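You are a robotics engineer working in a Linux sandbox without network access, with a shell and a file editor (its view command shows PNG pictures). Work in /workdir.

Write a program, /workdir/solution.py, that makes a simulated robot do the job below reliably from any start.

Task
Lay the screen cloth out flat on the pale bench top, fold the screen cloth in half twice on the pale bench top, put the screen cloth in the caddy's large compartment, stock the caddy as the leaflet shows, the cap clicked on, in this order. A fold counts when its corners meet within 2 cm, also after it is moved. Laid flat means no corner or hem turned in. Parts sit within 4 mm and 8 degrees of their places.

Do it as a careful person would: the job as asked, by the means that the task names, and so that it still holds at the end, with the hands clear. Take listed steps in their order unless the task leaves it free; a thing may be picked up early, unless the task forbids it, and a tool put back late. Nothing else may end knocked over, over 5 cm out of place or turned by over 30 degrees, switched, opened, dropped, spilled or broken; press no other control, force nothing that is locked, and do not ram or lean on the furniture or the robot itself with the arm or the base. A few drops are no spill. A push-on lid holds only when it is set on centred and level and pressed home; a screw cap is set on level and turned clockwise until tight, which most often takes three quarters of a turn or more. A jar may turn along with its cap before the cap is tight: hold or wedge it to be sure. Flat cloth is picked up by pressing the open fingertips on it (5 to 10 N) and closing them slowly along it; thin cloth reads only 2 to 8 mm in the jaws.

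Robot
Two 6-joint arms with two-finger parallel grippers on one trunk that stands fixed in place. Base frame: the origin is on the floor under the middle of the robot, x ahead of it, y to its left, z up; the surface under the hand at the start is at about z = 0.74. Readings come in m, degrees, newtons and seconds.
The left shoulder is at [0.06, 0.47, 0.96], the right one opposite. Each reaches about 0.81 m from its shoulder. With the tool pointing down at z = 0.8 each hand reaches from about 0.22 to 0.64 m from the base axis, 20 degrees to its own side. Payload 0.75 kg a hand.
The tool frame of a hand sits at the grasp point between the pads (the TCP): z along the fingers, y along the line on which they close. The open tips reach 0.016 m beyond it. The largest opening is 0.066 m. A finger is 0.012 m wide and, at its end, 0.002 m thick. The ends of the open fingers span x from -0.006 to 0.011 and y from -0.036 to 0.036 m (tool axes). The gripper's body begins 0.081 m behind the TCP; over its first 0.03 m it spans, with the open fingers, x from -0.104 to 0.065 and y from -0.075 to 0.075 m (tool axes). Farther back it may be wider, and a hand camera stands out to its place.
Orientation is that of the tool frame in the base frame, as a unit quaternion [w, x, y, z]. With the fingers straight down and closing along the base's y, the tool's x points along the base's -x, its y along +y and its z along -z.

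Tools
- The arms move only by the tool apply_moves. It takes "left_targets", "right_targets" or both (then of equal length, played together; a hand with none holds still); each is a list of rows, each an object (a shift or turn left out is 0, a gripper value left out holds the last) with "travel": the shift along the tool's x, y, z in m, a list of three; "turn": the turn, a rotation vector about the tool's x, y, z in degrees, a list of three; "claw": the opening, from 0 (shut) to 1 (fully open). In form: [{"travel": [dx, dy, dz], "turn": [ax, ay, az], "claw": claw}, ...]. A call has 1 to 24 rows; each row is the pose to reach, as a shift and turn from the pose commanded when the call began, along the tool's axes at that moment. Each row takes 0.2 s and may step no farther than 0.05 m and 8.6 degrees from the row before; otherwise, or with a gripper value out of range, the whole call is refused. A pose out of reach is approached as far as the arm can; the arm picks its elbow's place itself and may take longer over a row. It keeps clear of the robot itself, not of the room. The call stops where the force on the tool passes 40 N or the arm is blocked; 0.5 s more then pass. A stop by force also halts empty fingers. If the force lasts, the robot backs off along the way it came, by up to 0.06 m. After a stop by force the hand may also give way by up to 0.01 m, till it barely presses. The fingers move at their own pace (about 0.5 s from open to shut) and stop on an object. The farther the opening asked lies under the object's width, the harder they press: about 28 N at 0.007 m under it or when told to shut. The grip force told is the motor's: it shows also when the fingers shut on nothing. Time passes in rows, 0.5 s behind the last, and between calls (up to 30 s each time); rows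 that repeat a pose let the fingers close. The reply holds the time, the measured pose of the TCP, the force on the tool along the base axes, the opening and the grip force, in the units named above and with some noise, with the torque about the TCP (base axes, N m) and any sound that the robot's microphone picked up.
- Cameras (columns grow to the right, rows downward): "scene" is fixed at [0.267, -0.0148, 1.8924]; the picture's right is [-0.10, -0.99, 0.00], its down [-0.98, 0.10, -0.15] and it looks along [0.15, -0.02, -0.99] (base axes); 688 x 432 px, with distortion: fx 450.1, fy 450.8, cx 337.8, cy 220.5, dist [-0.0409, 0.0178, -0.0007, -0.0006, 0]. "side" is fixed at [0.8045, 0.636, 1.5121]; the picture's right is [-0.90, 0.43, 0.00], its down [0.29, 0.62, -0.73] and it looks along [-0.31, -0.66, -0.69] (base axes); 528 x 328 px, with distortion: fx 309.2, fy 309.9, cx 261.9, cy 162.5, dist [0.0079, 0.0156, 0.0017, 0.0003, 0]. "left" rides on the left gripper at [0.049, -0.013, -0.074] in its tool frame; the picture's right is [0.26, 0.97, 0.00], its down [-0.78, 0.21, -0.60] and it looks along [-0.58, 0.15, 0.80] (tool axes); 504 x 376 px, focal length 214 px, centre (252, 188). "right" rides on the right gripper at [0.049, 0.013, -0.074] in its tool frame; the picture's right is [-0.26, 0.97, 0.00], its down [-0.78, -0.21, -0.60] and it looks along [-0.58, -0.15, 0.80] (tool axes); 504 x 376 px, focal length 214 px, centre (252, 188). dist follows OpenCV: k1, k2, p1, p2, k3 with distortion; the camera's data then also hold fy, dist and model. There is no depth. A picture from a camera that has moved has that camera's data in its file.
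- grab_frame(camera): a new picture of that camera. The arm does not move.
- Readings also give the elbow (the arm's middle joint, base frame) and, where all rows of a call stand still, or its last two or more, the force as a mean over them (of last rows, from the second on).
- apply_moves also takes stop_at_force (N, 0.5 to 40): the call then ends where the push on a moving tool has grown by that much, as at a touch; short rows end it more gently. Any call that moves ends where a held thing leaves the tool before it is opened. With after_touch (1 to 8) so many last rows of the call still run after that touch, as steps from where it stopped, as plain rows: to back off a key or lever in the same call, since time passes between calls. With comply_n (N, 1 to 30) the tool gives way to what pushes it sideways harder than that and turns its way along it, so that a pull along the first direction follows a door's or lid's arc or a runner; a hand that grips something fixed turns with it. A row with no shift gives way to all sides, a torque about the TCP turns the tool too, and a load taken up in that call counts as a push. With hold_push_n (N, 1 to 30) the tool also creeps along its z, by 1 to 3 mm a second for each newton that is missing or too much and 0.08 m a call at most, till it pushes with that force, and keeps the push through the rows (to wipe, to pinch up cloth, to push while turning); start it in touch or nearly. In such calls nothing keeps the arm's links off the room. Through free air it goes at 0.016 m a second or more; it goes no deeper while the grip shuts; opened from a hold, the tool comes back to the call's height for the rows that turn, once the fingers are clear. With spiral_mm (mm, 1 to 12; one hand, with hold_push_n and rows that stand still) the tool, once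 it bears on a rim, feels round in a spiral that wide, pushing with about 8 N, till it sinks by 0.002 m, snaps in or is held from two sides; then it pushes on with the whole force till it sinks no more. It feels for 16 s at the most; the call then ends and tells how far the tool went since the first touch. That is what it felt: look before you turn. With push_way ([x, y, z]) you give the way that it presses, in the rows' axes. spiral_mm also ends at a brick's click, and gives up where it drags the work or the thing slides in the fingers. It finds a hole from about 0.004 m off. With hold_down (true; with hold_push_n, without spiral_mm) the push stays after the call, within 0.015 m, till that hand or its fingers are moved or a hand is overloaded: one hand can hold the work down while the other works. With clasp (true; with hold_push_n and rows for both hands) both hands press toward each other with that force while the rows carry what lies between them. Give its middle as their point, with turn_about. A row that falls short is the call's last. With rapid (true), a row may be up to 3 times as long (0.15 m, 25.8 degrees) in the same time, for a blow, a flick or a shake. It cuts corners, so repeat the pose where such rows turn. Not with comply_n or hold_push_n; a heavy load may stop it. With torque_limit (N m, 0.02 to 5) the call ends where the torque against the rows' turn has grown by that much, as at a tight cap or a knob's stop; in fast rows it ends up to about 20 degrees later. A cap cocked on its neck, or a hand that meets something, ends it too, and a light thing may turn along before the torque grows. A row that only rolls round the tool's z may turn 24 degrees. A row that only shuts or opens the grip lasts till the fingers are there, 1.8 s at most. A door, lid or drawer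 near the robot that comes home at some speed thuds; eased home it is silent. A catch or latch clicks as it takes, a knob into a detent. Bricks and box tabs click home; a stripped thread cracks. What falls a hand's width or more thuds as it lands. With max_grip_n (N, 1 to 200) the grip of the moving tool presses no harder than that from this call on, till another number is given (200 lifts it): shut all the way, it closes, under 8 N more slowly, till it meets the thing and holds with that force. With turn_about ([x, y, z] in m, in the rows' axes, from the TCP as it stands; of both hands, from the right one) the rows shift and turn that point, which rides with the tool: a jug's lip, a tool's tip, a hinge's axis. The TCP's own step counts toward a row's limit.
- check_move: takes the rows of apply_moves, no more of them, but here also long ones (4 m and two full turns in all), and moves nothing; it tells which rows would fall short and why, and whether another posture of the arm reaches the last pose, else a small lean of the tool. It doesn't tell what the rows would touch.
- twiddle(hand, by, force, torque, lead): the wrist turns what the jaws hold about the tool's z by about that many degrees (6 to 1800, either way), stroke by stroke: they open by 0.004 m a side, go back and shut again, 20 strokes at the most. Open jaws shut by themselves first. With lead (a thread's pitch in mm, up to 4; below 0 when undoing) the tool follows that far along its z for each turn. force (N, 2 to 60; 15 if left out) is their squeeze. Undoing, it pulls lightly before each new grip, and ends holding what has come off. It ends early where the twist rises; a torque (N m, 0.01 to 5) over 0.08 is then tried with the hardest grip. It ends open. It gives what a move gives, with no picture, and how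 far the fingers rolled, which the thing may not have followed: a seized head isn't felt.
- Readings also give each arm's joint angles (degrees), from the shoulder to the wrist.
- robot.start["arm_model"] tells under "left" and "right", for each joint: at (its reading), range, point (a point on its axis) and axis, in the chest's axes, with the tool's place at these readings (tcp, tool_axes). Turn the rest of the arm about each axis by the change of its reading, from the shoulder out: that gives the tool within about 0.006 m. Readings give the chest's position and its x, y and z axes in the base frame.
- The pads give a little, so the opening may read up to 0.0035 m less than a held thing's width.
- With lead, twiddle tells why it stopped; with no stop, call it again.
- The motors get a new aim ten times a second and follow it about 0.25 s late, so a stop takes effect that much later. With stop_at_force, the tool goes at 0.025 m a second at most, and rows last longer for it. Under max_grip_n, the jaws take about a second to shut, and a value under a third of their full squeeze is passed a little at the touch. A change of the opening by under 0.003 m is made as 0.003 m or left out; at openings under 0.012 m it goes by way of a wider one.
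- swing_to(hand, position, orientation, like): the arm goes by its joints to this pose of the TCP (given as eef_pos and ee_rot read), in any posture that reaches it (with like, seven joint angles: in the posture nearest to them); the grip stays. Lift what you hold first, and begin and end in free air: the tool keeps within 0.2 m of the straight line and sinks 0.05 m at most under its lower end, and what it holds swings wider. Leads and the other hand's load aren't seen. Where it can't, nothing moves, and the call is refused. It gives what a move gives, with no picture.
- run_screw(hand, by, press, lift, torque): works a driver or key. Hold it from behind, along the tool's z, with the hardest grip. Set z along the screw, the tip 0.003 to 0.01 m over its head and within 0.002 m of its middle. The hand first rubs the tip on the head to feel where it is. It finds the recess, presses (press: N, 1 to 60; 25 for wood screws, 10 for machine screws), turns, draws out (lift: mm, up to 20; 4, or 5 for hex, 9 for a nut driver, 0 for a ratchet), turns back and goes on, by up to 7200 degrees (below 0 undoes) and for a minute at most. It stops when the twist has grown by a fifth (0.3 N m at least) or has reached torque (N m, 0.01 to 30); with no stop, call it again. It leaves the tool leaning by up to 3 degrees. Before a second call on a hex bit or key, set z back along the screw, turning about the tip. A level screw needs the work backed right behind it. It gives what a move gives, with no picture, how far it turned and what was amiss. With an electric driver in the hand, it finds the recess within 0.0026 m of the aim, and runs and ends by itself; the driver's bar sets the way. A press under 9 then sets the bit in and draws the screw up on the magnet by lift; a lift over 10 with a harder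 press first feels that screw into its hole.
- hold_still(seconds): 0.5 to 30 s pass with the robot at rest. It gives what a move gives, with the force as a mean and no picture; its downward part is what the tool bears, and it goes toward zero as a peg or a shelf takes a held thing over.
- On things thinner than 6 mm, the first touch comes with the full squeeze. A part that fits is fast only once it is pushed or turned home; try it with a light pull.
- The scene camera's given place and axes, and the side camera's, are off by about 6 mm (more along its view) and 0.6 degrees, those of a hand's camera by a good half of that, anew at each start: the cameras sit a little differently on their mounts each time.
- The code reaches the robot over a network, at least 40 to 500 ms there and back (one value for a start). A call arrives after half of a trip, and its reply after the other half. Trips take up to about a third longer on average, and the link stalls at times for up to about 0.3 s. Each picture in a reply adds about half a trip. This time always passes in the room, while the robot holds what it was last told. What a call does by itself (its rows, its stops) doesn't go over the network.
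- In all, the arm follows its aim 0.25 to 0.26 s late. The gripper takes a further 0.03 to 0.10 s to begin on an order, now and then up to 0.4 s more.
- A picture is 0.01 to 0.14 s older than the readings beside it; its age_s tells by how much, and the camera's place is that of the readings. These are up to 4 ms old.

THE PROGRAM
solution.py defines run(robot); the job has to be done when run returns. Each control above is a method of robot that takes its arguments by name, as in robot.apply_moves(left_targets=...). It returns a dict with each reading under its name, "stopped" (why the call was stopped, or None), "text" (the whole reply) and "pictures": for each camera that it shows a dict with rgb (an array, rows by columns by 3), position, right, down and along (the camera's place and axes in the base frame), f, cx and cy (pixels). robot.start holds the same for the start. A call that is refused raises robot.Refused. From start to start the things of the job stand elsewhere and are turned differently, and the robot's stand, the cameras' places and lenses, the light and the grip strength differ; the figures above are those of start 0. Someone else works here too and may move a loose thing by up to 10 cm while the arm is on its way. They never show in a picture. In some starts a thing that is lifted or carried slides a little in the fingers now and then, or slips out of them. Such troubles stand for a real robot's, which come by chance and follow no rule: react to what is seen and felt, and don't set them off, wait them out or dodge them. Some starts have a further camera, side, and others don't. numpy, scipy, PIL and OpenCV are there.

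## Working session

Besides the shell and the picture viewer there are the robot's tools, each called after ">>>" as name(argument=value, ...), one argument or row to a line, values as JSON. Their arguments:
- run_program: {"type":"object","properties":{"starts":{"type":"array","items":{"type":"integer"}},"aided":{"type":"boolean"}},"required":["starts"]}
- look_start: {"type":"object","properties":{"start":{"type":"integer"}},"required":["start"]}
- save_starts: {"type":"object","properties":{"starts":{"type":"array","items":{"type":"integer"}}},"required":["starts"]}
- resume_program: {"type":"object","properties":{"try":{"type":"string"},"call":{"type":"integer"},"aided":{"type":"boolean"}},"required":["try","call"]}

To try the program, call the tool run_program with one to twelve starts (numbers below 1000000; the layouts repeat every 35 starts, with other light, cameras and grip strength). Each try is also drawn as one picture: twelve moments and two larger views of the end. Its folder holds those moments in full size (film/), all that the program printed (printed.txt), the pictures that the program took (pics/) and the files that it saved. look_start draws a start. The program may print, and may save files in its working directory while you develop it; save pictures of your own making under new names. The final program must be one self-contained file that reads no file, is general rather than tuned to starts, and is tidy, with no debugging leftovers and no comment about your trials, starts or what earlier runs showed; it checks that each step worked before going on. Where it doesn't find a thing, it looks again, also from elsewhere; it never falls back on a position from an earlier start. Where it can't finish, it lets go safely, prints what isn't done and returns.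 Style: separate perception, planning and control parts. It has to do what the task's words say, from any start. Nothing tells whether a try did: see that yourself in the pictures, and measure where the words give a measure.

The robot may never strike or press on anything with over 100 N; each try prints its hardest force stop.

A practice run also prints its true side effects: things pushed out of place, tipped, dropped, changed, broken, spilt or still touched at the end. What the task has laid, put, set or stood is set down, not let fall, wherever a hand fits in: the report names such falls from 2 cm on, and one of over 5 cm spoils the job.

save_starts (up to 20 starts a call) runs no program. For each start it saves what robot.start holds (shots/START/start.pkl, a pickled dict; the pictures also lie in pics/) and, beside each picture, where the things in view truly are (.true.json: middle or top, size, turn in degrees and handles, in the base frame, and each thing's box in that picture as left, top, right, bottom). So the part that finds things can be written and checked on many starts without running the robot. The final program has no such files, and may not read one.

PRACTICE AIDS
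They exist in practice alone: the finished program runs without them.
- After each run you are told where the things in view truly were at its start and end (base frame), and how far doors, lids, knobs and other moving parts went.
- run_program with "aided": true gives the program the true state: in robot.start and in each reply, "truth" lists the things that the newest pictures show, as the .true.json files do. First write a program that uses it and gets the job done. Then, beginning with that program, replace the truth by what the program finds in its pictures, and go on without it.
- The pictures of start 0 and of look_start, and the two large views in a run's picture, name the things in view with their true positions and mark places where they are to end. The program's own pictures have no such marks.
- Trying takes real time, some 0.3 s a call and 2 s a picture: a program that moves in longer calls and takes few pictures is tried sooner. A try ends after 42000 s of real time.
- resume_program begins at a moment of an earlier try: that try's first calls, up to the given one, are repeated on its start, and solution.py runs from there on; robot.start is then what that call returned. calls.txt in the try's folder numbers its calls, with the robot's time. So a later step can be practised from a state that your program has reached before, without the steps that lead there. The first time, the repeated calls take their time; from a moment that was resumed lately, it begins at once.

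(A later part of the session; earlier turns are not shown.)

```bash
mkdir -p /workdir/src; cd /workdir/src; cat > 00_head.py <<'EOF'
"""Spread and fold the screen cloth, put it in the caddy, and stock the caddy.

The file has five parts: geometry, perception, planning, control and the job.
Lengths are in metres, angles in degrees unless a name or a comment says otherwise.
"""
import itertools
from dataclasses import dataclass, field

import cv2
import numpy as np
from scipy.ndimage import map_coordinates
from scipy.optimize import least_squares
from scipy.spatial.transform import Rotation

BENCH_Z = 0.74
SIDES = ("left", "right")
UP = np.array([0.0, 0.0, 1.0])


class Trouble(Exception):
    """A step could not be done."""
EOF
cat > 10_geometry.py <<'EOF'


# ======================================================================================
# Geometry: rotations, the arms' kinematics and the cameras
# ======================================================================================

SHOULDER = {"left": np.array([0.06, 0.47, 0.96]), "right": np.array([0.06, -0.47, 0.96])}
MIRROR = {"left": -1.0, "right": 1.0}
UPPER_ARM, FOREARM, HAND = np.array([0.06, 0.0, 0.3]), 0.3, 0.1997
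FINGERS_DOWN = np.diag([-1.0, 1.0, -1.0])
FINGERS_AHEAD = np.array([[0.0, 0.0, 1.0], [0.0, 1.0, 0.0], [-1.0, 0.0, 0.0]])
FULL_OPENING = 0.066
TIP = np.array([0.0035, 0.0, 0.0155])          # midway between the fingertips, in tool axes
CAMERA_PLACE = {"left": np.array([0.04858, -0.01287, -0.07434]),
                "right": np.array([0.04885, 0.01200, -0.07430])}
CAMERA_AXES = {"left": np.array([[0.2567, -0.7758, -0.5765], [0.9665, 0.2061, 0.1530], [0.0002, -0.5964, 0.8027]]),
               "right": np.array([[-0.2552, -0.7760, -0.5768], [0.9669, -0.2050, -0.1520], [-0.0003, -0.5965, 0.8026]])}


def rot_x(angle):
    c, s = np.cos(np.radians(angle)), np.sin(np.radians(angle))
    return np.array([[1, 0, 0], [0, c, -s], [0, s, c]])


def rot_y(angle):
    c, s = np.cos(np.radians(angle)), np.sin(np.radians(angle))
    return np.array([[c, 0, s], [0, 1, 0], [-s, 0, c]])


def rot_z(angle):
    c, s = np.cos(np.radians(angle)), np.sin(np.radians(angle))
    return np.array([[c, -s, 0], [s, c, 0], [0, 0, 1]])


def turn_matrix(vector):
    """The rotation for a rotation vector in radians."""
    return Rotation.from_rotvec(vector).as_matrix()


def turn_vector(matrix):
    """The rotation vector, in radians, of a rotation."""
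    return Rotation.from_matrix(matrix).as_rotvec()


def unit(vector):
    vector = np.asarray(vector, float)
    return vector / (np.linalg.norm(vector, axis=-1, keepdims=True) + 1e-12)


def length(vector):
    return np.linalg.norm(vector, axis=-1)


def heading(vector):
    return float(np.degrees(np.arctan2(vector[1], vector[0])))


def direction(angle):
    return np.array([np.cos(np.radians(angle)), np.sin(np.radians(angle))])


def wrap(angle, period=360.0):
    return (angle + period / 2) % period - period / 2


def at_height(point, z):
    return np.array([point[0], point[1], z])


def hand_axes(yaw, lean=0.0):
    """Tool axes with the fingers down, leaning towards the heading yaw, and closing across it."""
    return rot_z(yaw) @ rot_y(-lean) @ FINGERS_DOWN


@dataclass
class Pose:
    place: np.ndarray
    axes: np.ndarray

    def point(self, local):
        return self.place + np.asarray(local) @ self.axes.T

    def local(self, point):
        return (np.asarray(point) - self.place) @ self.axes

    def shifted(self, shift):
        return Pose(self.place + shift, self.axes)

    @property
    def tip(self):
        return self.point(TIP)

    @staticmethod
    def with_tip(tip, axes):
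        return Pose(np.asarray(tip) - axes @ TIP, axes)


def forward(side, joints):
    mirror = MIRROR[side]
    axes = rot_z(mirror * joints[0]) @ rot_y(joints[1])
    place = SHOULDER[side] + axes @ UPPER_ARM
    axes = axes @ rot_y(joints[2] - 90)
    place = place + FOREARM * axes[:, 0]
    axes = axes @ rot_x(mirror * joints[3]) @ rot_y(joints[4]) @ rot_x(mirror * joints[5])
    return Pose(place + HAND * axes[:, 0], axes @ FINGERS_AHEAD)


def inverse(side, pose):
    """Joint angles with the elbow up. Out of reach, the arm is stretched towards the pose."""
    wrist = pose.place - HAND * pose.axes[:, 2] - SHOULDER[side]
    upper = length(UPPER_ARM)
    span = np.clip(length(wrist), 0.05, upper + FOREARM - 1e-6)
    kink = np.degrees(np.arctan2(UPPER_ARM[0], UPPER_ARM[2]))
    rise = np.degrees(np.arctan2(wrist[2], length(wrist[:2])))
    at_shoulder = np.degrees(np.arccos((upper ** 2 + span ** 2 - FOREARM ** 2) / (2 * upper * span)))
    at_elbow = np.degrees(np.arccos((upper ** 2 + FOREARM ** 2 - span ** 2) / (2 * upper * FOREARM)))
    azimuth, shoulder, elbow = heading(wrist), 90 - kink - rise - at_shoulder, 180 - at_elbow + kink
    m = (rot_z(azimuth) @ rot_y(shoulder + elbow - 90)).T @ pose.axes @ FINGERS_AHEAD.T
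    roll, pitch, twist = np.degrees([np.arctan2(m[1, 0], -m[2, 0]), np.arccos(np.clip(m[0, 0], -1, 1)),
                                     np.arctan2(m[0, 1], m[0, 2])])
    mirror = MIRROR[side]
    return np.array([mirror * azimuth, shoulder, elbow, mirror * roll, pitch, mirror * twist])


@dataclass
class ArmErrors:
    """How an arm and its camera truly differ from what the motors read."""
    side: str
    values: np.ndarray = field(default_factory=lambda: np.zeros(18))
    SPREAD = np.r_[2.0, 1.0, 1.0, 4.0, 1.5, 3.0, [0.004] * 3, [0.004] * 3, [0.006] * 3, [0.5] * 3]

    def joint_errors(self, joints):
        offsets, flex = self.values[:6].copy(), self.values[15:18]
        offsets[[1, 2, 4]] += flex * gravity_levers(joints) / [0.4, 0.3, 0.2]
        return offsets

    def true_pose(self, joints):
        return forward(self.side, joints + self.joint_errors(joints)).shifted(self.values[6:9])

    def motor_angles(self, pose):
        joints = inverse(self.side, pose.shifted(-self.values[6:9]))
        return joints - self.joint_errors(joints)

    def camera_on_hand(self):
        return Pose(CAMERA_PLACE[self.side] + self.values[9:12],
                    turn_matrix(self.values[12:15]) @ CAMERA_AXES[self.side])

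    def camera_pose(self, joints):
        hand, mount = self.true_pose(joints), self.camera_on_hand()
        return Pose(hand.point(mount.place), hand.axes @ mount.axes)


def gravity_levers(joints):
    """The levers on which the arm's weight acts at the shoulder, the elbow and the wrist."""
    upper = (rot_y(joints[1]) @ UPPER_ARM)[0]
    fore = FOREARM * np.cos(np.radians(joints[1] + joints[2] - 90))
    hand = HAND * np.cos(np.radians(joints[1] + joints[2] + joints[4] - 90))
    return np.array([upper + 0.65 * fore + 0.25 * hand, fore + 0.4 * hand, hand])


class View:
    """A picture with its camera's lens and pose."""

    def __init__(self, picture):
        self.rgb = np.asarray(picture["rgb"])
        u, _, vt = np.linalg.svd(np.array([picture["right"], picture["down"], picture["along"]], float).T)
        self.pose = Pose(np.array(picture["position"], float), u @ vt)
        self.focal = np.array([picture["f"], picture.get("fy", picture["f"])], float)
        self.centre = np.array([picture["cx"], picture["cy"]], float) - 0.5
        self.distortion = np.array(picture.get("dist", np.zeros(5)), float)
        self.joints = None
        self.cache = {}

    def distort(self, xy):
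        if not self.distortion.any():
            return xy
        k1, k2, p1, p2, k3 = self.distortion
        x, y = xy[..., 0], xy[..., 1]
        r2 = x * x + y * y
        k = 1 + r2 * (k1 + r2 * (k2 + r2 * k3))
        return np.stack([x * k + 2 * p1 * x * y + p2 * (r2 + 2 * x * x),
                         y * k + p1 * (r2 + 2 * y * y) + 2 * p2 * x * y], -1)

    def project(self, points, pose=None):
        """Pixels of points; what lies behind the camera lands far outside the picture."""
        local = (pose or self.pose).local(points)
        xy = local[..., :2] / np.maximum(local[..., 2:], 1e-3)
        pixels = self.distort(np.clip(xy, -1.8, 1.8)) * self.focal + self.centre
        return np.where(local[..., 2:] > 0.01, pixels, -1e3)

    def rays(self, pixels):
        seen = (np.asarray(pixels, float) - self.centre) / self.focal
        xy = seen
        for _ in range(6):
            xy = xy + seen - self.distort(xy)
        return np.concatenate([xy, np.ones_like(xy[..., :1])], -1) @ self.pose.axes.T

    def on_plane(self, pixels, z=BENCH_Z):
        rays = self.rays(pixels)
        return self.pose.place + rays * (z - self.pose.place[2]) / rays[..., 2:]

    def inside(self, pixels, margin=0):
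        size = np.array(self.rgb.shape[1::-1])
        return ((pixels >= margin) & (pixels <= size - 1 - margin)).all(-1)


class Grid:
    """A map of part of the bench seen from above: rows run along -x, columns along -y."""

    def __init__(self, low, high, cell):
        self.high, self.cell = np.array(high[:2], float), cell
        self.shape = tuple(np.round((self.high - low[:2]) / cell).astype(int) + 1)
        self.xy = self.place(np.stack(np.indices(self.shape), -1))

    def place(self, index):
        return self.high - np.asarray(index) * self.cell

    def index(self, place):
        return (self.high - np.asarray(place)[..., :2]) / self.cell

    def pixels(self, view, z=BENCH_Z, pose=None):
        points = np.dstack([self.xy, np.full(self.shape, z)])
        return view.project(points, pose).astype(np.float32)

    def read(self, layer, places):
        return sample(layer, self.index(places)[..., ::-1])


def sample(image, pixels):
    """Interpolated values of a one-channel image at (column, row) positions; 0 outside."""
    pixels = np.asarray(pixels, float)
    flat = pixels.reshape(-1, 2)
    values = map_coordinates(image.astype(np.float32, copy=False), [flat[:, 1], flat[:, 0]], order=1)
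    return values.reshape(pixels.shape[:-1])


def remap(image, pixels):
    return cv2.remap(image.astype(np.float32, copy=False), pixels, None, cv2.INTER_LINEAR)
EOF
cat > 20_percept_base.py <<'EOF'


# ======================================================================================
# Perception: colours and edges
# ======================================================================================

def blur(image, sigma):
    return cv2.GaussianBlur(image.astype(np.float32, copy=False), (0, 0), sigma)


def disc(radius):
    size = 2 * max(int(round(radius)), 0) + 1
    return cv2.getStructuringElement(cv2.MORPH_ELLIPSE, (size, size))


def grow(mask, radius):
    return cv2.dilate(mask.astype(np.uint8), disc(radius)) > 0


def shrink(mask, radius):
    return cv2.erode(mask.astype(np.uint8), disc(radius)) > 0


def blobs(mask, smallest=1):
    """The connected parts of a mask, largest first."""
    count, labels, stats, _ = cv2.connectedComponentsWithStats(mask.astype(np.uint8))
    order = sorted(range(1, count), key=lambda i: -stats[i, cv2.CC_STAT_AREA])
    return [labels == i for i in order if stats[i, cv2.CC_STAT_AREA] >= smallest]


def log_colours(rgb, sigma):
    """log(red / green), log(green / blue) and log(green) of each pixel."""
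    logs = np.log(blur(rgb, sigma) + 4)
    return np.dstack([logs[..., 0] - logs[..., 1], logs[..., 1] - logs[..., 2], logs[..., 1]])


def wood_colour(rgb):
    """The log colour of the bench top: the commonest pale, warm colour in the picture."""
    values = log_colours(rgb, 1.0).reshape(-1, 3)
    values = values[(values[:, 2] > np.log(90)) & (abs(values[:, 0] - 0.2) < 0.19) & (abs(values[:, 1] - 0.4) < 0.3)]
    if len(values) < 500:
        return np.array([0.18, 0.36, 5.05])
    counts, reds, blues = np.histogram2d(values[:, 0], values[:, 1], bins=[38, 30], range=[[0.01, 0.39], [0.1, 0.7]])
    i, j = np.unravel_index(blur(counts, 1.5).argmax(), counts.shape)
    near = (abs(values[:, 0] - reds[i] - 0.005) < 0.04) & (abs(values[:, 1] - blues[j] - 0.01) < 0.08)
    return np.median(values[near], axis=0)


def tints(view):
    """Log colours relative to the bench top, which takes out the light's and the camera's cast."""
    if "tints" not in view.cache:
        view.cache["tints"] = log_colours(view.rgb, 0.8) - wood_colour(view.rgb)
    return view.cache["tints"]


def wood_mask(view):
    tint = tints(view)
    mask = ((tint[..., 0] / 0.085) ** 2 + (tint[..., 1] / 0.17) ** 2 < 1) & (tint[..., 2] > -0.5)
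    return grow(shrink(grow(mask, 1), 2), 1)


def find_edges(image, pixels, normals, reach):
    """Where the image rises most along each normal, within reach pixels, and by how much a pixel."""
    steps = np.arange(-reach - 0.5, reach + 0.6, 0.5)
    slope = np.gradient(sample(image, pixels[:, None] + steps[:, None] * normals[:, None]), 0.5, axis=1)
    best = slope[:, 1:-1].argmax(1) + 1
    before, peak, after = (slope[np.arange(len(pixels)), best + k] for k in (-1, 0, 1))
    offset = steps[best] + 0.25 * np.clip((before - after) / (before - 2 * peak + after - 1e-9), -2, 2)
    return pixels + offset[:, None] * normals, np.where((peak >= before) & (peak >= after), peak, 0.0)


def normals_of(pixels, ahead):
    """Unit normals on the right-hand side of the steps from pixels to ahead, as the picture shows them."""
    along = unit(ahead - pixels)
    return np.stack([-along[..., 1], along[..., 0]], -1)
EOF
cat > 21_calibration.py <<'EOF'


# ======================================================================================
# Perception: calibration of the arms and cameras on the grain of the bench top
# ======================================================================================

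def finger_outline():
    """Points on the outline of the open fingertips in tool axes, and points just beyond them."""
    points, beyond = [], []
    for sign in (-1, 1):
        back, front = np.array([-0.0011, sign * 0.033, 0.0148]), np.array([0.0087, sign * 0.033, 0.0148])
        edges = [(back, front - back, np.linspace(0.2, 0.8, 5)),
                 (back, np.array([0.18, 0, 1]), -np.linspace(0.002, 0.02, 8)),
                 (front + [0, sign * 0.0021, 0], np.array([0.21, sign * 0.41, -1]), np.linspace(0.002, 0.02, 8))]
        for origin, way, steps in edges:
            points += [origin + step * way for step in steps]
            beyond += [origin + step * way - sign * 1e-4 * unit(way) for step in steps]
    return np.array(points), np.array(beyond)


def see_fingers(side, views):
    """The edge pixels and normals of the open fingertips in a hand's pictures."""
    grey = blur(np.percentile([view.rgb.mean(2) for view in views], 75, axis=0), 0.8)
    points, beyond = finger_outline()
    shift = np.zeros(3)
    project = lambda places, move: views[0].project(places, Pose(CAMERA_PLACE[side] + move, CAMERA_AXES[side]))
    for reach in (20, 12, 6, 3):
        pixels = project(points, shift)
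        normals = normals_of(pixels, project(beyond, shift))
        edges, strength = find_edges(grey, pixels, normals, reach)
        good = strength > 3
        misfit = lambda move: np.r_[((project(points, move) - edges) * normals).sum(1)[good], move / 0.01]
        shift = least_squares(misfit, shift, loss="soft_l1", f_scale=reach / 6, x_scale=0.001).x
    return points[good], edges[good], normals[good]


class GrainMap:
    """The wood grain as the scene camera sees it, for telling where a hand's camera is."""
    CELL = 0.002
    BANDS = ((2.0, 10.0), (1.0, 6.0))

    def __init__(self, scene):
        self.origin = scene.pose.place
        self.grid = Grid(np.array([0.1, -0.9]), np.array([0.96, 0.66]), self.CELL)
        shade, self.valid = self.from_above(scene, self.grid, scene.pose)
        self.grain = {band: self.band_pass(shade, self.valid, (0.8 * band[0], band[1])) for band in self.BANDS}

    @staticmethod
    def from_above(view, grid, pose):
        if "grain" not in view.cache:
            view.cache["grain"] = (blur(np.log(view.rgb.astype(np.float32).sum(2) + 10), 0.6),
                                   shrink(wood_mask(view), 2).astype(np.float32))
        pixels = grid.pixels(view, pose=pose)
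        return remap(view.cache["grain"][0], pixels), remap(view.cache["grain"][1], pixels) > 0.99

    @staticmethod
    def band_pass(shade, valid, band):
        weight = valid.astype(np.float32)
        fine, wide = (blur(shade * weight, sigma) / (blur(weight, sigma) + 1e-6) for sigma in band)
        return np.clip(fine - wide, -0.05, 0.05) * weight

    def window(self, pose, radius):
        """The part of the map round what a hand's camera looks at."""
        middle = self.grid.index(pose.place + 0.08 * pose.axes[:, 2])
        low = np.clip(middle - radius / self.CELL, 0, np.array(self.grid.shape) - 40).astype(int)
        high = np.clip(middle + radius / self.CELL, low + 40, self.grid.shape).astype(int)
        return Grid(self.grid.place(high - 1), self.grid.place(low), self.CELL), np.s_[low[0]:high[0], low[1]:high[1]]

    def search(self, view, pose):
        """The camera poses, up to about ten degrees from the given one, that fit the grain best."""
        grid, part = self.window(pose, 0.3)
        halve = lambda layer: cv2.resize(layer.astype(np.float32), None, fx=0.5, fy=0.5, interpolation=cv2.INTER_AREA)
        margin, found = 14, []
        grain = cv2.copyMakeBorder(halve(self.grain[self.BANDS[0]][part]), *[margin] * 4, cv2.BORDER_CONSTANT)
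        for turn in itertools.product((-4.5, 0, 4.5), (-4.5, 0, 4.5), np.arange(-10.5, 11, 3.5)):
            turn = np.radians(turn)
            guess = Pose(pose.place - 0.1 * np.cross(UP, turn), turn_matrix(turn) @ pose.axes)
            shade, valid = self.from_above(view, grid, guess)
            patch = halve(self.band_pass(shade, valid, self.BANDS[0]))
            energy = (patch ** 2).sum() * np.maximum(cv2.matchTemplate(grain ** 2, halve(valid), cv2.TM_CCORR), 0)
            match = cv2.matchTemplate(grain, patch, cv2.TM_CCORR) / np.sqrt(energy + 1e-6)
            best = np.array(np.unravel_index(match.argmax(), match.shape)) - margin
            found.append((match.max(), guess.shifted(at_height(-2 * self.CELL * best, 0))))
        return [guess for _, guess in sorted(found, key=lambda item: -item[0])[:3]]

    def register(self, view, pose, bands=BANDS):
        """Refine a camera's pose on the grain. None if too little of the bench is in view."""
        grid, part = self.window(pose, 0.36)
        prior, first, result = np.diag([0.02 ** -2] * 3 + [0.1 ** -2] * 3), pose, None
        for band in bands:
            grain = self.grain[band][part]
            slopes = -np.dstack(np.gradient(grain)) / self.CELL
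            for _ in range(7):
                shade, valid = self.from_above(view, grid, pose)
                valid &= self.valid[part]
                used = shrink(valid, 2)
                if used.sum() < 2500:
                    return None
                known, seen = grain[used], self.band_pass(shade, valid, band)[used]
                error = seen * np.sqrt((known @ known) / (seen @ seen + 1e-12)) - known
                places = np.c_[grid.xy[used], np.full(len(known), BENCH_Z)]
                noise = 1.5 * np.median(abs(error)) + 1e-6
                weight = 1 / (noise ** 2 + error ** 2 / 4) / (8 * np.pi * band[0] ** 2)
                weight /= 1 + (length(places - pose.place) / 0.35) ** 4
                jacobian = self.sensitivity(slopes[used], places - pose.place)
                weighted = jacobian.T * weight
                hessian = weighted @ jacobian + prior
                step = 1.5 * np.linalg.solve(hessian, weighted @ error - prior @ pose_difference(pose, first))
                pose = pose_moved(pose, step)
                if length(step[:3]) < 1e-4 and length(step[3:]) < 4e-4:
                    break
            by_scene = np.linalg.solve(hessian, weighted @ self.sensitivity(slopes[used], places - self.origin))
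            match = (known @ seen) / np.sqrt((known @ known) * (seen @ seen) + 1e-12)
            result = Fix(view, pose, np.linalg.inv(hessian), by_scene, match)
        return result

    @staticmethod
    def sensitivity(slopes, rays):
        """How the grain seen along the rays changes as their camera shifts and turns."""
        by_shift = np.c_[slopes, -(slopes * rays[:, :2]).sum(1) / rays[:, 2]]
        return np.c_[by_shift, np.cross(rays, by_shift)]


@dataclass
class Fix:
    """Where a hand's camera was for one picture, as told by the grain."""
    view: View
    pose: Pose
    covariance: np.ndarray
    by_scene: np.ndarray          # how the pose depends on the scene camera's
    match: float


def pose_difference(pose, other):
    return np.r_[pose.place - other.place, turn_vector(pose.axes @ other.axes.T)]


def pose_moved(pose, step):
    return Pose(pose.place + step[:3], turn_matrix(step[3:]) @ pose.axes)


def fit_errors(errors, fixes, fingers, scene_offset):
    """Fit the arms' errors in place; return the scene camera's correction and the misfit of each fix."""
    floor = np.diag([0.0004] * 3 + [0.0008] * 3) ** 2
    whiten = {side: [np.linalg.inv(np.linalg.cholesky(fix.covariance + floor)) for fix in fixes[side]] for side in fixes}
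    scene_spread, count = np.array([0.007, 0.007, 0.012, 0.011, 0.011, 0.011]), len(ArmErrors.SPREAD)

    def arm_misfits(side, values, scene_step):
        arm = ArmErrors(side, values)
        return [w @ (pose_difference(fix.pose, arm.camera_pose(fix.view.joints)) + fix.by_scene @ scene_step)
                for fix, w in zip(fixes[side], whiten[side])]

    def misfit(x):
        parts = [(scene_offset + x[:6]) / scene_spread]
        for side, values in zip(fixes, x[6:].reshape(-1, count)):
            points, edges, normals = fingers[side]
            seen = fixes[side][0].view.project(points, ArmErrors(side, values).camera_on_hand())
            parts += arm_misfits(side, values, x[:6]) + [((seen - edges) * normals).sum(1) / 0.7, values / ArmErrors.SPREAD]
        return np.concatenate(parts)

    start = np.concatenate([np.zeros(6)] + [errors[side].values for side in fixes])
    scale = np.concatenate([scene_spread] + [ArmErrors.SPREAD] * len(fixes))
    x = least_squares(misfit, start, loss="soft_l1", f_scale=2.0, x_scale=scale, max_nfev=12).x
    for side, values in zip(fixes, x[6:].reshape(-1, count)):
        errors[side].values = values
    return x[:6], {side: length(np.array(arm_misfits(side, errors[side].values, x[:6]))) for side in fixes}


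def calibrate(scene, views, errors):
    """Correct the scene view's pose and the arms' errors from the hands' views; return the worst arm's misfit."""
    given, grain = scene.pose, GrainMap(scene)
    fingers = {side: see_fingers(side, views[side]) for side in SIDES}
    trusted = lambda fix: fix is not None and fix.match > 0.55
    for side in SIDES:
        fixes = []
        for view in views[side]:
            guess = errors[side].camera_pose(view.joints)
            guesses = grain.search(view, guess) if len(fixes) < 3 else [guess]
            tries = [fix for fix in (grain.register(view, pose) for pose in guesses) if trusted(fix)]
            if tries:
                fixes.append(max(tries, key=lambda fix: fix.match))
                if len(fixes) <= 3:
                    fit_errors(errors, {side: fixes}, fingers, np.zeros(6))
        if len(fixes) < 4:
            return np.inf
        views = {**views, side: fixes}
    fixes = views
    for round_number in range(2):
        step, misfits = fit_errors(errors, fixes, fingers, pose_difference(scene.pose, given))
        scene.pose = pose_moved(scene.pose, step)
        if round_number == 0:
            grain = GrainMap(scene)
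            again = lambda side, fix: grain.register(fix.view, errors[side].camera_pose(fix.view.joints), grain.BANDS[1:])
            fixes = {side: [new for new in (again(side, fix) for fix in fixes[side]) if trusted(new)] for side in SIDES}
            if min(len(found) for found in fixes.values()) < 4:
                return np.inf
    return max(np.median(values) for values in misfits.values())
EOF
cat > ../dev/build.py <<'EOF'
import glob,sys,os
def source(skip=()):
    return ''.join(open(f).read() for f in sorted(glob.glob('/workdir/src/*.py')))
if __name__=='__main__':
    s=source()
    open('/workdir/dev/lib.py','w').write(s)
    for e in sys.argv[1:]: s+='\n\n'+open(e).read()
    open('/workdir/solution.py','w').write(s)
    compile(s,'solution.py','exec')
EOF
cd ../dev; python3 build.py; cat > tcal.py <<'EOF'
from lib import *
import pickle,sys,time
np.set_printoptions(precision=2,suppress=True,linewidth=200)
cv2.setNumThreads(1)
def hv(side,p):
    v=View(p); ax=v.pose.axes@CAMERA_AXES[side].T
    v.joints=inverse(side,Pose(v.pose.place-ax@CAMERA_PLACE[side],ax)); return v
for s in sys.argv[1:]:
  log=pickle.load(open(f'../runs/004_start{s}/log.pkl','rb'))
  E=[]
  for sel in (slice(0,8),slice(8,16),slice(0,22)):
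    ps=[g['pictures']['scene'] for h,c,g in log if h=='scene']
    scene=View({**ps[0],'rgb':np.mean([p['rgb'] for p in ps],0)}); p0=scene.pose
    allv={H:[hv(H,g['pictures'][h]) for h,c,g in log if h==H] for H in SIDES}
    views={H:allv[H][sel] for H in SIDES}
    err={H:ArmErrors(H) for H in SIDES}; t=time.time()
    m=calibrate(scene,views,err)
    print(s,'misfit',m,'t',time.time()-t,'scene',pose_difference(scene.pose,p0)*[1e3,1e3,1e3,57,57,57])
    for H in SIDES: print('   ',err[H].values*np.r_[[1]*6,[1e3]*6,[57]*3,[1]*3])
    g=GrainMap(scene)
    for H in SIDES:
        d=[]
        for v in allv[H]:
            P=err[H].camera_pose(v.joints); f=g.register(v,P,g.BANDS[1:])
            if f: d.append(pose_difference(f.pose,P)*[1e3,1e3,1e3,57,57,57])
        print('      rms on all',np.sqrt(np.mean(np.square(d),0)))
EOF
export OMP_NUM_THREADS=1; python3 tcal.py 0 > f0.txt 2>&1 & python3 tcal.py 12 > f12.txt 2>&1; wait; cat f0.txt f12.txt
```

```text
0 misfit 2.122179436007715 t 11.979799032211304 scene [-13.02   2.63  10.02  -0.7   -0.73  -0.29]
    [-0.71  0.07 -0.75  3.18  1.08  1.37  0.78  2.65 -5.58  2.26 -0.81 -8.75  0.14 -0.48  0.01 -0.2  -0.46 -0.07]
    [-1.92 -0.4   0.67  5.45  0.11  2.98  2.36 -3.55  2.27 -3.36 -0.26  1.25  0.14  0.15 -0.32  0.13  0.05 -0.13]
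      rms on all [0.68 1.6  1.34 0.15 0.1  0.13]
      rms on all [1.24 1.64 1.43 0.16 0.27 0.14]
0 misfit 2.7634208956328004 t 12.599353075027466 scene [-13.53  -2.31  12.99  -0.43  -0.75  -0.08]
    [-0.76  0.06 -0.05  3.23  0.16  1.41  0.88  4.87 -0.93  2.08 -0.71 -8.8   0.18 -0.38  0.03 -0.25 -0.25 -0.15]
    [-1.84 -0.28 -0.2   5.33  1.07  2.98  2.29 -3.67 -2.08 -3.24 -0.27  1.26  0.13  0.09 -0.34  0.03 -0.05  0.14]
      rms on all [0.66 1.31 1.12 0.11 0.1  0.1 ]
      rms on all [1.27 1.5  1.38 0.19 0.26 0.14]
0 misfit 2.7478213821233775 t 22.29211688041687 scene [-12.89   0.69  12.49  -0.58  -0.72  -0.2 ]
    [-0.77  0.09 -0.58  3.22  0.66  1.3   0.67  4.45 -3.52  2.18 -0.78 -8.81  0.16 -0.44  0.02 -0.19 -0.27 -0.11]
    [-1.91 -0.29  0.56  5.48  0.5   2.92  2.22 -4.2   0.67 -3.36 -0.1   1.13  0.19  0.19 -0.29  0.1  -0.35 -0.01]
      rms on all [0.63 1.16 1.12 0.12 0.09 0.11]
      rms on all [1.22 1.52 1.41 0.17 0.26 0.12]
12 misfit 2.645233993655032 t 12.99773097038269 scene [-6.89 -4.13  2.05  0.06 -0.58 -0.68]
    [-0.89  0.41 -0.8   4.21 -0.04 -0.39 -0.29  1.95 -2.05  0.75  1.34 -1.11 -0.02 -0.04  0.34 -0.26 -0.44  0.11]
    [-0.48 -0.08  0.19  0.29  0.52 -1.73  2.59 -0.49  0.66  1.62  1.17 -1.66  0.09 -0.25 -0.16  0.08  0.31 -0.2 ]
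      rms on all [1.08 1.58 1.45 0.14 0.16 0.14]
      rms on all [0.98 3.23 1.33 0.23 0.19 0.13]
12 misfit 3.214685048219669 t 13.128240585327148 scene [-7.85 -7.02  1.25  0.18 -0.59 -0.4 ]
    [-0.94  0.05  0.01  4.33 -0.57 -0.4   0.22  3.28 -0.85  0.68  1.11 -1.04 -0.11 -0.04  0.26 -0.43 -0.14 -0.21]
    [-0.3  -0.23 -0.36  0.29  1.47 -1.85  2.06 -0.95 -5.09  1.54  0.98 -1.75  0.   -0.18 -0.21  0.13 -0.1   0.11]
      rms on all [0.79 1.56 1.66 0.13 0.13 0.15]
      rms on all [1.19 3.35 1.37 0.25 0.21 0.13]
12 misfit 3.009752836870822 t 21.842540502548218 scene [-7.4  -5.5   2.68  0.14 -0.6  -0.63]
    [-0.93  0.37 -0.54  4.32 -0.39 -0.54  0.2   3.35 -0.93  0.63  1.18 -1.2  -0.08  0.03  0.29 -0.29 -0.31 -0.07]
    [-0.49 -0.04 -0.1   0.36  0.98 -1.84  2.04 -1.2  -1.74  1.56  1.18 -1.8   0.07 -0.18 -0.16  0.06  0.02 -0.1 ]
      rms on all [0.91 1.34 1.46 0.13 0.16 0.14]
      rms on all [0.96 3.21 1.47 0.25 0.21 0.12]
```

```bash
cd /workdir/src; cat > 50_control.py <<'EOF'


# ======================================================================================
# Control: soft arms that follow true poses
# ======================================================================================

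ROW_TIME, ROWS_PER_CALL = 0.2, 24
ROW_SHIFT, ROW_TURN = 0.048, 8.2


def quaternion(axes):
    x, y, z, w = Rotation.from_matrix(axes).as_quat()
    return [float(w), float(x), float(y), float(z)]


def eased(count):
    """Shares of a way after each of count rows, with a soft start and stop."""
    t = np.arange(1, count + 1) / count
    return t - 0.6 * np.sin(2 * np.pi * t) / (2 * np.pi)


def rows_needed(start, goal, speed):
    turn = np.degrees(length(turn_vector(start.axes.T @ goal.axes)))
    return int(np.ceil(1.6 * max(length(goal.place - start.place) / (speed * ROW_TIME), turn / 7.0, 0.6)))


def straight(start, goal, speed=0.15, count=None):
    """Poses that take the fingertips along a straight line."""
    turn = turn_vector(start.axes.T @ goal.axes)
    return [Pose.with_tip(start.tip + t * (goal.tip - start.tip), start.axes @ turn_matrix(t * turn))
            for t in eased(count or rows_needed(start, goal, speed))]


def around(side, start, goal, speed=0.2):
    """Poses that take the hand round its shoulder, never twisting the wrist past its stop."""
    def coordinates(pose):
        reach = pose.place - SHOULDER[side]
        axes = rot_z(-heading(reach)) @ pose.axes
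        axis = np.cross(-UP, axes[:, 2])
        lean = unit(axis) * np.arctan2(length(axis), -axes[2, 2])
        twist = heading((turn_matrix(-lean) @ axes @ FINGERS_DOWN)[:, 0])
        return np.r_[heading(reach), length(reach[:2]), reach[2], twist, lean]

    def pose_at(c):
        return Pose(SHOULDER[side] + at_height(c[1] * direction(c[0]), c[2]),
                    rot_z(c[0]) @ turn_matrix(c[4:]) @ rot_z(c[3]) @ FINGERS_DOWN)

    first, change = coordinates(start), coordinates(goal) - coordinates(start)
    fine = [pose_at(first + t * change) for t in np.linspace(0, 1, 9)]
    count = int(np.ceil(sum(rows_needed(a, b, speed) - 0.5 for a, b in zip(fine, fine[1:]))))
    return [pose_at(first + t * change) for t in eased(count)]


class Arm:
    """One arm: its errors, where it was told to be, and where the motors say it is."""

    def __init__(self, side):
        self.side, self.errors = side, ArmErrors(side)
        self.joints = self.command = self.aim = None
        self.way, self.trim = np.ones(6), np.zeros(6)
        self.width = self.opening = FULL_OPENING
        self.force = np.zeros(3)

    def update(self, reply):
        w, x, y, z = reply[self.side + "_ee_rot"]
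        read = Pose(np.array(reply[self.side + "_eef_pos"]), Rotation.from_quat([x, y, z, w]).as_matrix())
        self.joints, self.width = inverse(self.side, read), reply[self.side + "_gripper_width"]
        self.force = np.array(reply.get(self.side + "_mean force", reply[self.side + "_contact_force"]))

    @property
    def pose(self):
        return self.errors.true_pose(self.joints)

    @property
    def goal(self):
        return self.errors.true_pose(self.aim)

    def lag(self):
        """By how much each joint stays off its command, from weight and from friction."""
        shoulder, elbow, wrist = gravity_levers(self.aim)
        sag = np.array([0, 3.0 * shoulder, 1.6 * elbow, 0, 1.2 * wrist, 0])
        friction = np.array([0.06, 0.17 + 1.7 * shoulder, 0.42, 0.08, 0.2, 0.15])
        return sag - friction * self.way + self.trim

    def command_for(self, pose):
        """Take aim at a true pose and give the pose to command for it."""
        aim = self.errors.motor_angles(pose)
        self.way = np.clip(self.way + (aim - self.aim) / 0.04, -1, 1)
        self.aim = aim
        return forward(self.side, aim - self.lag())

    def lost_command(self):
        """After a stop, the command lies about where the arm is."""
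        self.aim, self.way = self.joints.copy(), np.zeros(6)
        self.command = forward(self.side, self.aim - self.lag())


class Rig:
    """The robot: moves in true poses, and pictures with true camera poses."""

    def __init__(self, robot):
        self.robot, self.arms = robot, {side: Arm(side) for side in SIDES}
        self.scene_pose, self.reply = None, None
        self.take(robot.start)
        for arm in self.arms.values():
            arm.lost_command()

    def take(self, reply):
        self.reply = reply
        for arm in self.arms.values():
            arm.update(reply)
        return reply

    def swing(self, side, pose):
        """Go to a pose through free air; this also makes the commanded pose known exactly."""
        arm = self.arms[side]
        arm.trim = np.zeros(6)
        arm.command = arm.command_for(pose)
        reply = self.take(self.robot.swing_to(hand=side, position=arm.command.place.tolist(),
                                              orientation=quaternion(arm.command.axes)))
        if reply["stopped"]:
            arm.lost_command()

    def play(self, paths, openings=None, **options):
        """Follow a list of true poses with each hand named; openings gives widths, one or one a row."""
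        openings = openings or {}
        count = max([len(path) for path in paths.values()] + [np.size(widths) for widths in openings.values()])
        padded = lambda items: list(items) + [items[-1]] * (count - len(items))
        sides = [side for side in SIDES if side in paths or side in openings]
        commands = {side: [self.arms[side].command_for(pose) for pose in padded(paths[side])] if side in paths
                    else [self.arms[side].command] * count for side in sides}
        widths = {side: padded(np.atleast_1d(openings[side])) for side in openings}
        steps, last = [], {side: self.arms[side].command for side in sides}
        for i in range(count):
            pieces = max(self.pieces(last[side], commands[side][i]) for side in sides)
            for k in range(1, pieces + 1):
                steps.append({side: (self.between(last[side], commands[side][i], k / pieces),
                                     widths[side][i] if side in widths else None) for side in sides})
            last = {side: commands[side][i] for side in sides}
        size = int(np.ceil(len(steps) / np.ceil(len(steps) / ROWS_PER_CALL)))
        for first in range(0, len(steps), size):
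            chunk = steps[first:first + size]
            rows = {side + "_targets": [self.row(self.arms[side], *step[side]) for step in chunk] for side in sides}
            reply = self.take(self.robot.apply_moves(**rows, **options))
            for side in sides:
                self.arms[side].command, width = chunk[-1][side]
                if width is not None:
                    self.arms[side].opening = width
                if reply["stopped"]:
                    self.arms[side].lost_command()
            if reply["stopped"]:
                break
        return reply

    @staticmethod
    def pieces(start, goal):
        turn = np.degrees(length(turn_vector(start.axes.T @ goal.axes)))
        return int(max(length(goal.place - start.place) / ROW_SHIFT, turn / ROW_TURN)) + 1

    @staticmethod
    def between(start, goal, share):
        return Pose(start.place + share * (goal.place - start.place),
                    start.axes @ turn_matrix(share * turn_vector(start.axes.T @ goal.axes)))

    @staticmethod
    def row(arm, pose, width):
        row = {"travel": arm.command.local(pose.place).tolist(),
               "turn": np.degrees(turn_vector(arm.command.axes.T @ pose.axes)).tolist()}
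        if width is not None:
            row["claw"] = float(np.clip(width / FULL_OPENING, 0, 1))
        return row

    def move(self, side, *poses, speed=0.15, opening=None, **options):
        """Go straight through the poses, one after the other."""
        stations = [self.arms[side].goal, *poses]
        path = [pose for a, b in zip(stations, stations[1:]) for pose in straight(a, b, speed)]
        return self.play({side: path}, None if opening is None else {side: opening}, **options)

    def travel(self, goals, speed=0.2, openings=None):
        """Take each hand named round its shoulder to its goal."""
        return self.play({side: around(side, self.arms[side].goal, goal, speed) for side, goal in goals.items()}, openings)

    def settle(self, side, tolerance=0.001, tries=3):
        """In free air, trim the command until the hand is at its goal."""
        arm = self.arms[side]
        for _ in range(tries):
            if length(arm.pose.tip - arm.goal.tip) < tolerance:
                break
            error = arm.aim - arm.joints
            turned = (error * arm.way < 0) & (abs(error) > 0.1)
            arm.trim -= np.where(turned, 0.0, error * (abs(error) > 0.03))
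            arm.way = np.where(turned, np.sign(error), arm.way)
            self.play({side: [arm.goal] * 2})

    def grip(self, openings, rows=3, **options):
        """Take the fingers of each hand named to a width, evenly over some rows."""
        widths = {side: np.linspace(self.arms[side].width, width, rows + 1)[1:] for side, width in openings.items()}
        return self.play({}, widths, **options)

    def look(self, camera, frames=1):
        pictures = [self.robot.grab_frame(camera=camera)["pictures"][camera] for _ in range(frames)]
        view = View({**pictures[-1], "rgb": np.mean([picture["rgb"] for picture in pictures], axis=0, dtype=np.float32)})
        if camera in SIDES:
            axes = view.pose.axes @ CAMERA_AXES[camera].T
            view.joints = inverse(camera, Pose(view.pose.place - axes @ CAMERA_PLACE[camera], axes))
            view.pose = self.arms[camera].errors.camera_pose(view.joints)
        elif self.scene_pose is not None:
            view.pose = self.scene_pose
        return view
EOF
cat > 60_setup.py <<'EOF'


# ======================================================================================
# The job: getting ready
# ======================================================================================

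def polar_pose(side, azimuth, reach, z, lean=0.0, twist=0.0):
    """A pose at an azimuth (towards the robot's middle) and a reach from the shoulder."""
    yaw = MIRROR[side] * azimuth
    return Pose(at_height(SHOULDER[side][:2] + reach * direction(yaw), z),
                hand_axes(yaw, lean) @ rot_z(-MIRROR[side] * twist))


def stowed(side):
    """Over the robot's own base, where the hand hides nothing of the bench."""
    return polar_pose(side, 88, 0.24, 1.04)


SURVEY_POSES = {        # azimuth, reach, height, lean, twist
    "left": [(58, 0.42, 0.97, 0, -20), (48, 0.54, 0.95, 0, 30), (45, 0.62, 0.94, 25, -30), (35, 0.48, 0.94, -10, -60),
             (20, 0.42, 0.94, 0, 60), (25, 0.32, 0.95, 10, 0), (60, 0.56, 0.94, 20, -70), (38, 0.46, 0.98, -15, 70)],
    "right": [(50, 0.40, 0.97, 0, -20), (48, 0.54, 0.95, 0, 30), (45, 0.62, 0.94, 25, -30), (28, 0.52, 0.92, -10, -50),
              (10, 0.50, 0.92, 0, 60), (25, 0.32, 0.92, 10, 0), (30, 0.56, 0.90, 15, -70), (35, 0.44, 0.96, -15, 70)]}


def get_ready(rig):
    """Clear the scene camera's view and calibrate the cameras and arms on the bench top."""
    for side in SIDES:
        here = rig.arms[side].pose
        rig.swing(side, Pose(at_height(here.place, max(here.place[2], 1.0)), hand_axes(0)))
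    rig.travel({side: stowed(side) for side in SIDES}, openings={side: FULL_OPENING for side in SIDES})
    scene, views = rig.look("scene", 3), {side: [] for side in SIDES}
    given = scene.pose
    for attempt in range(2):
        for side in SIDES:
            for azimuth, reach, z, lean, twist in SURVEY_POSES[side]:
                rig.travel({side: polar_pose(side, azimuth - 6 * attempt, reach - 0.04 * attempt, z, lean, twist)})
                views[side].append(rig.look(side))
            rig.travel({side: stowed(side)})
        scene.pose, errors = given, {side: ArmErrors(side) for side in SIDES}
        misfit = calibrate(scene, views, errors)
        if misfit < 6:
            rig.scene_pose = scene.pose
            for side in SIDES:
                rig.arms[side].errors = errors[side]
            return scene
    raise Trouble("the cameras could not be calibrated on the bench top")
EOF
cat > ../dev/dbg.py <<'EOF'
import pickle, time, os
np.set_printoptions(precision=4, suppress=True, linewidth=200)
def thing(rig,name):
    for t in rig.reply.get('truth',[]):
        if t['name']==name: return t
def state(rig):
    return dict(scene=(rig.scene_pose.place,rig.scene_pose.axes),arms={s:dict(e=a.errors.values,cmd=(a.command.place,a.command.axes),aim=a.aim,way=a.way,trim=a.trim,opening=a.opening) for s,a in rig.arms.items()})
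def save_state(rig,name='state.pkl'): pickle.dump(state(rig),open(name,'wb'))
def load_state(rig,name):
    d=pickle.load(open(name,'rb')); rig.scene_pose=Pose(*d['scene'])
    for s,a in rig.arms.items():
        v=d['arms'][s]; a.errors.values=v['e']; a.command=Pose(*v['cmd']); a.aim=v['aim']; a.way=v['way']; a.trim=v['trim']; a.opening=v['opening']
def say(rig,tag,side):
    a=rig.arms[side]; c=thing(rig,'screen cloth') or {}
    print(tag,'t',rig.reply['t'],'real %.0f'%(time.time()-T0),'tip',a.pose.tip,'err',(a.pose.tip-a.goal.tip)*1000,'w',a.width,'F',a.force,rig.reply['stopped'] or '',c.get('own_corners',''),c.get('lies_open',''))
T0=time.time()
EOF
cat > ../dev/e1.py <<'EOF'
def run(robot):
    rig=Rig(robot)
    scene=get_ready(rig); save_state(rig); say(rig,'ready','right')
    for s in SIDES: print(rig.arms[s].errors.values)
    print(rig.reply['text'])
    # touch the bare bench at a few places
    for side,xy,lean in (('right',(0.45,-0.15),0),('left',(0.45,0.40),0)):
        ax=hand_axes(heading(np.array(xy)-SHOULDER[side][:2]),lean)
        rig.travel({side:Pose.with_tip(at_height(xy,0.95),ax)},openings={side:0.04})
        rig.move(side,Pose.with_tip(at_height(xy,0.76),ax)); say(rig,'hover',side)
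        rig.settle(side); say(rig,'settled',side)
        for z in (0.75,0.745,0.742,0.739,0.736,0.732,0.728):
            P=Pose.with_tip(at_height(xy,z),ax); rig.move(side,P,P,P,P); say(rig,'z %.3f'%z,side)
        rig.move(side,Pose.with_tip(at_height(xy,0.95),ax)); say(rig,'up',side)
        rig.travel({side:stowed(side)})
EOF
cd ../dev; python3 build.py dbg.py e1.py
```

```text
(no output)
```

>>> run_program(
  starts=[0],
  aided=true,
)

```text
start 0: the program ran to its end; ended at 166 s after 67 calls; force stops 1, the hardest at 40 N; side effects: none; picture: runs/005_start0/film.png
truly, at the start (base frame, m): screen cloth middle [0.488, 0.124, 0.759], its own corners [[0.597, 0.109, 0.745], [0.553, 0.144, 0.741], [0.482, 0.215, 0.745], [0.432, -0.009, 0.767]], 31% lying open; pale bench top top [0.645, -0.14, 0.74], turned 90.0 degrees; caddy's large compartment top [0.464, -0.435, 0.744], turned -90.0 degrees; screen cleaner middle [0.41, 0.305, 0.799], turned 159.0 degrees; dusting brush middle [0.33, 0.185, 0.8], turned -90.0 degrees; swab tube middle [0.348, 0.106, 0.789], turned -46.0 degrees; air bulb middle [0.304, -0.095, 0.801], turned -39.0 degrees; pump cap middle [0.425, 0.205, 0.755], turned 130.0 degrees; supplies tray middle [0.33, 0.18, 0.749], turned -90.0 degrees
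truly, at the end (base frame, m): screen cloth middle [0.488, 0.124, 0.759], its own corners [[0.597, 0.109, 0.745], [0.553, 0.144, 0.741], [0.482, 0.215, 0.745], [0.432, -0.009, 0.767]], 31% lying open; pale bench top top [0.645, -0.14, 0.74], turned 90.0 degrees; caddy's large compartment top [0.464, -0.435, 0.744], turned -90.0 degrees; screen cleaner middle [0.41, 0.305, 0.799], turned 159.0 degrees; dusting brush middle [0.33, 0.185, 0.8], turned -90.0 degrees; swab tube middle [0.348, 0.106, 0.789], turned -46.0 degrees; air bulb middle [0.304, -0.095, 0.801], turned -39.0 degrees; pump cap middle [0.425, 0.205, 0.755], turned 130.0 degrees; supplies tray middle [0.33, 0.18, 0.749], turned -90.0 degrees
1], [0.482, 0.215, 0.745], [0.432, -0.009, 0.767]] 0.31
up t 132.5 real 108 tip [ 0.4504 -0.151   0.9484] err [ 0.3642 -0.964  -1.6066] w 0.04 F [ 1.   0.4 -4. ]  [[0.597, 0.109, 0.745], [0.553, 0.144, 0.741], [0.482, 0.215, 0.745], [0.432, -0.009, 0.767]] 0.31
hover t 144.8 real 116 tip [0.4502 0.4014 0.7603] err [0.206  1.429  0.3352] w 0.04 F [ 0.9 -0.5  2.3]  [[0.597, 0.109, 0.745], [0.553, 0.144, 0.741], [0.482, 0.215, 0.745], [0.432, -0.009, 0.767]] 0.31
settled t 146.0 real 117 tip [0.4497 0.4007 0.7594] err [-0.3174  0.7307 -0.5541] w 0.04 F [ 0.4 -0.7  2. ]  [[0.597, 0.109, 0.745], [0.553, 0.144, 0.741], [0.482, 0.215, 0.745], [0.432, -0.009, 0.767]] 0.31
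z 0.750 t 147.7 real 118 tip [0.4499 0.4009 0.7505] err [-0.1413  0.8645  0.4776] w 0.04 F [ 1.33 -0.47  1.97]  [[0.597, 0.109, 0.745], [0.553, 0.144, 0.741], [0.482, 0.215, 0.745], [0.432, -0.009, 0.767]] 0.31
z 0.745 t 149.4 real 119 tip [0.4489 0.3999 0.7447] err [-1.1229 -0.1446 -0.3051] w 0.04 F [1.15 0.03 1.77]  [[0.597, 0.109, 0.745], [0.553, 0.144, 0.741], [0.482, 0.215, 0.745], [0.432, -0.009, 0.767]] 0.31
z 0.742 t 151.0 real 120 tip [0.4485 0.4003 0.7414] err [-1.5034  0.3355 -0.6277] w 0.04 F [ 0.63 -0.03  2.12]  [[0.597, 0.109, 0.745], [0.553, 0.144, 0.741], [0.482, 0.215, 0.745], [0.432, -0.009, 0.767]] 0.31
z 0.739 t 152.7 real 122 tip [0.4482 0.4002 0.7407] err [-1.7581  0.1616  1.6634] w 0.04 F [-2.44  0.57  6.85]  [[0.597, 0.109, 0.745], [0.553, 0.144, 0.741], [0.482, 0.215, 0.745], [0.432, -0.009, 0.767]] 0.31
z 0.736 t 154.4 real 123 tip [0.4483 0.4003 0.7406] err [-1.659   0.2571  4.5635] w 0.04 F [-7.17  1.23 15.86]  [[0.597, 0.109, 0.745], [0.553, 0.144, 0.741], [0.482, 0.215, 0.745], [0.432, -0.009, 0.767]] 0.31
z 0.732 t 156.1 real 124 tip [0.4489 0.4004 0.7402] err [-1.113   0.3942  8.2392] w 0.04 F [-15.78   2.54  28.05]  [[0.597, 0.109, 0.745], [0.553, 0.144, 0.741], [0.482, 0.215, 0.745], [0.432, -0.009, 0.767]] 0.31
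z 0.728 t 157.5 real 125 tip [0.4486 0.4001 0.7406] err [0. 0. 0.] w 0.04 F [-18.95   4.16  33.03] stopped in row 3 (left hand): the force on the tool passed its limit at 40 N (the readings are from after the stop); the commanded pose is now the measured one [[0.597, 0.109, 0.745], [0.553, 0.144, 0.741], [0.482, 0.215, 0.745], [0.432, -0.009, 0.767]] 0.31
up t 160.8 real 128 tip [0.4496 0.4001 0.9466] err [-0.42    0.0817 -3.377 ] w 0.04 F [-0.1  0.2 -3.1]  [[0.597, 0.109, 0.745], [0.553, 0.144, 0.741], [0.482, 0.215, 0.745], [0.432, -0.009, 0.767]] 0.31
```

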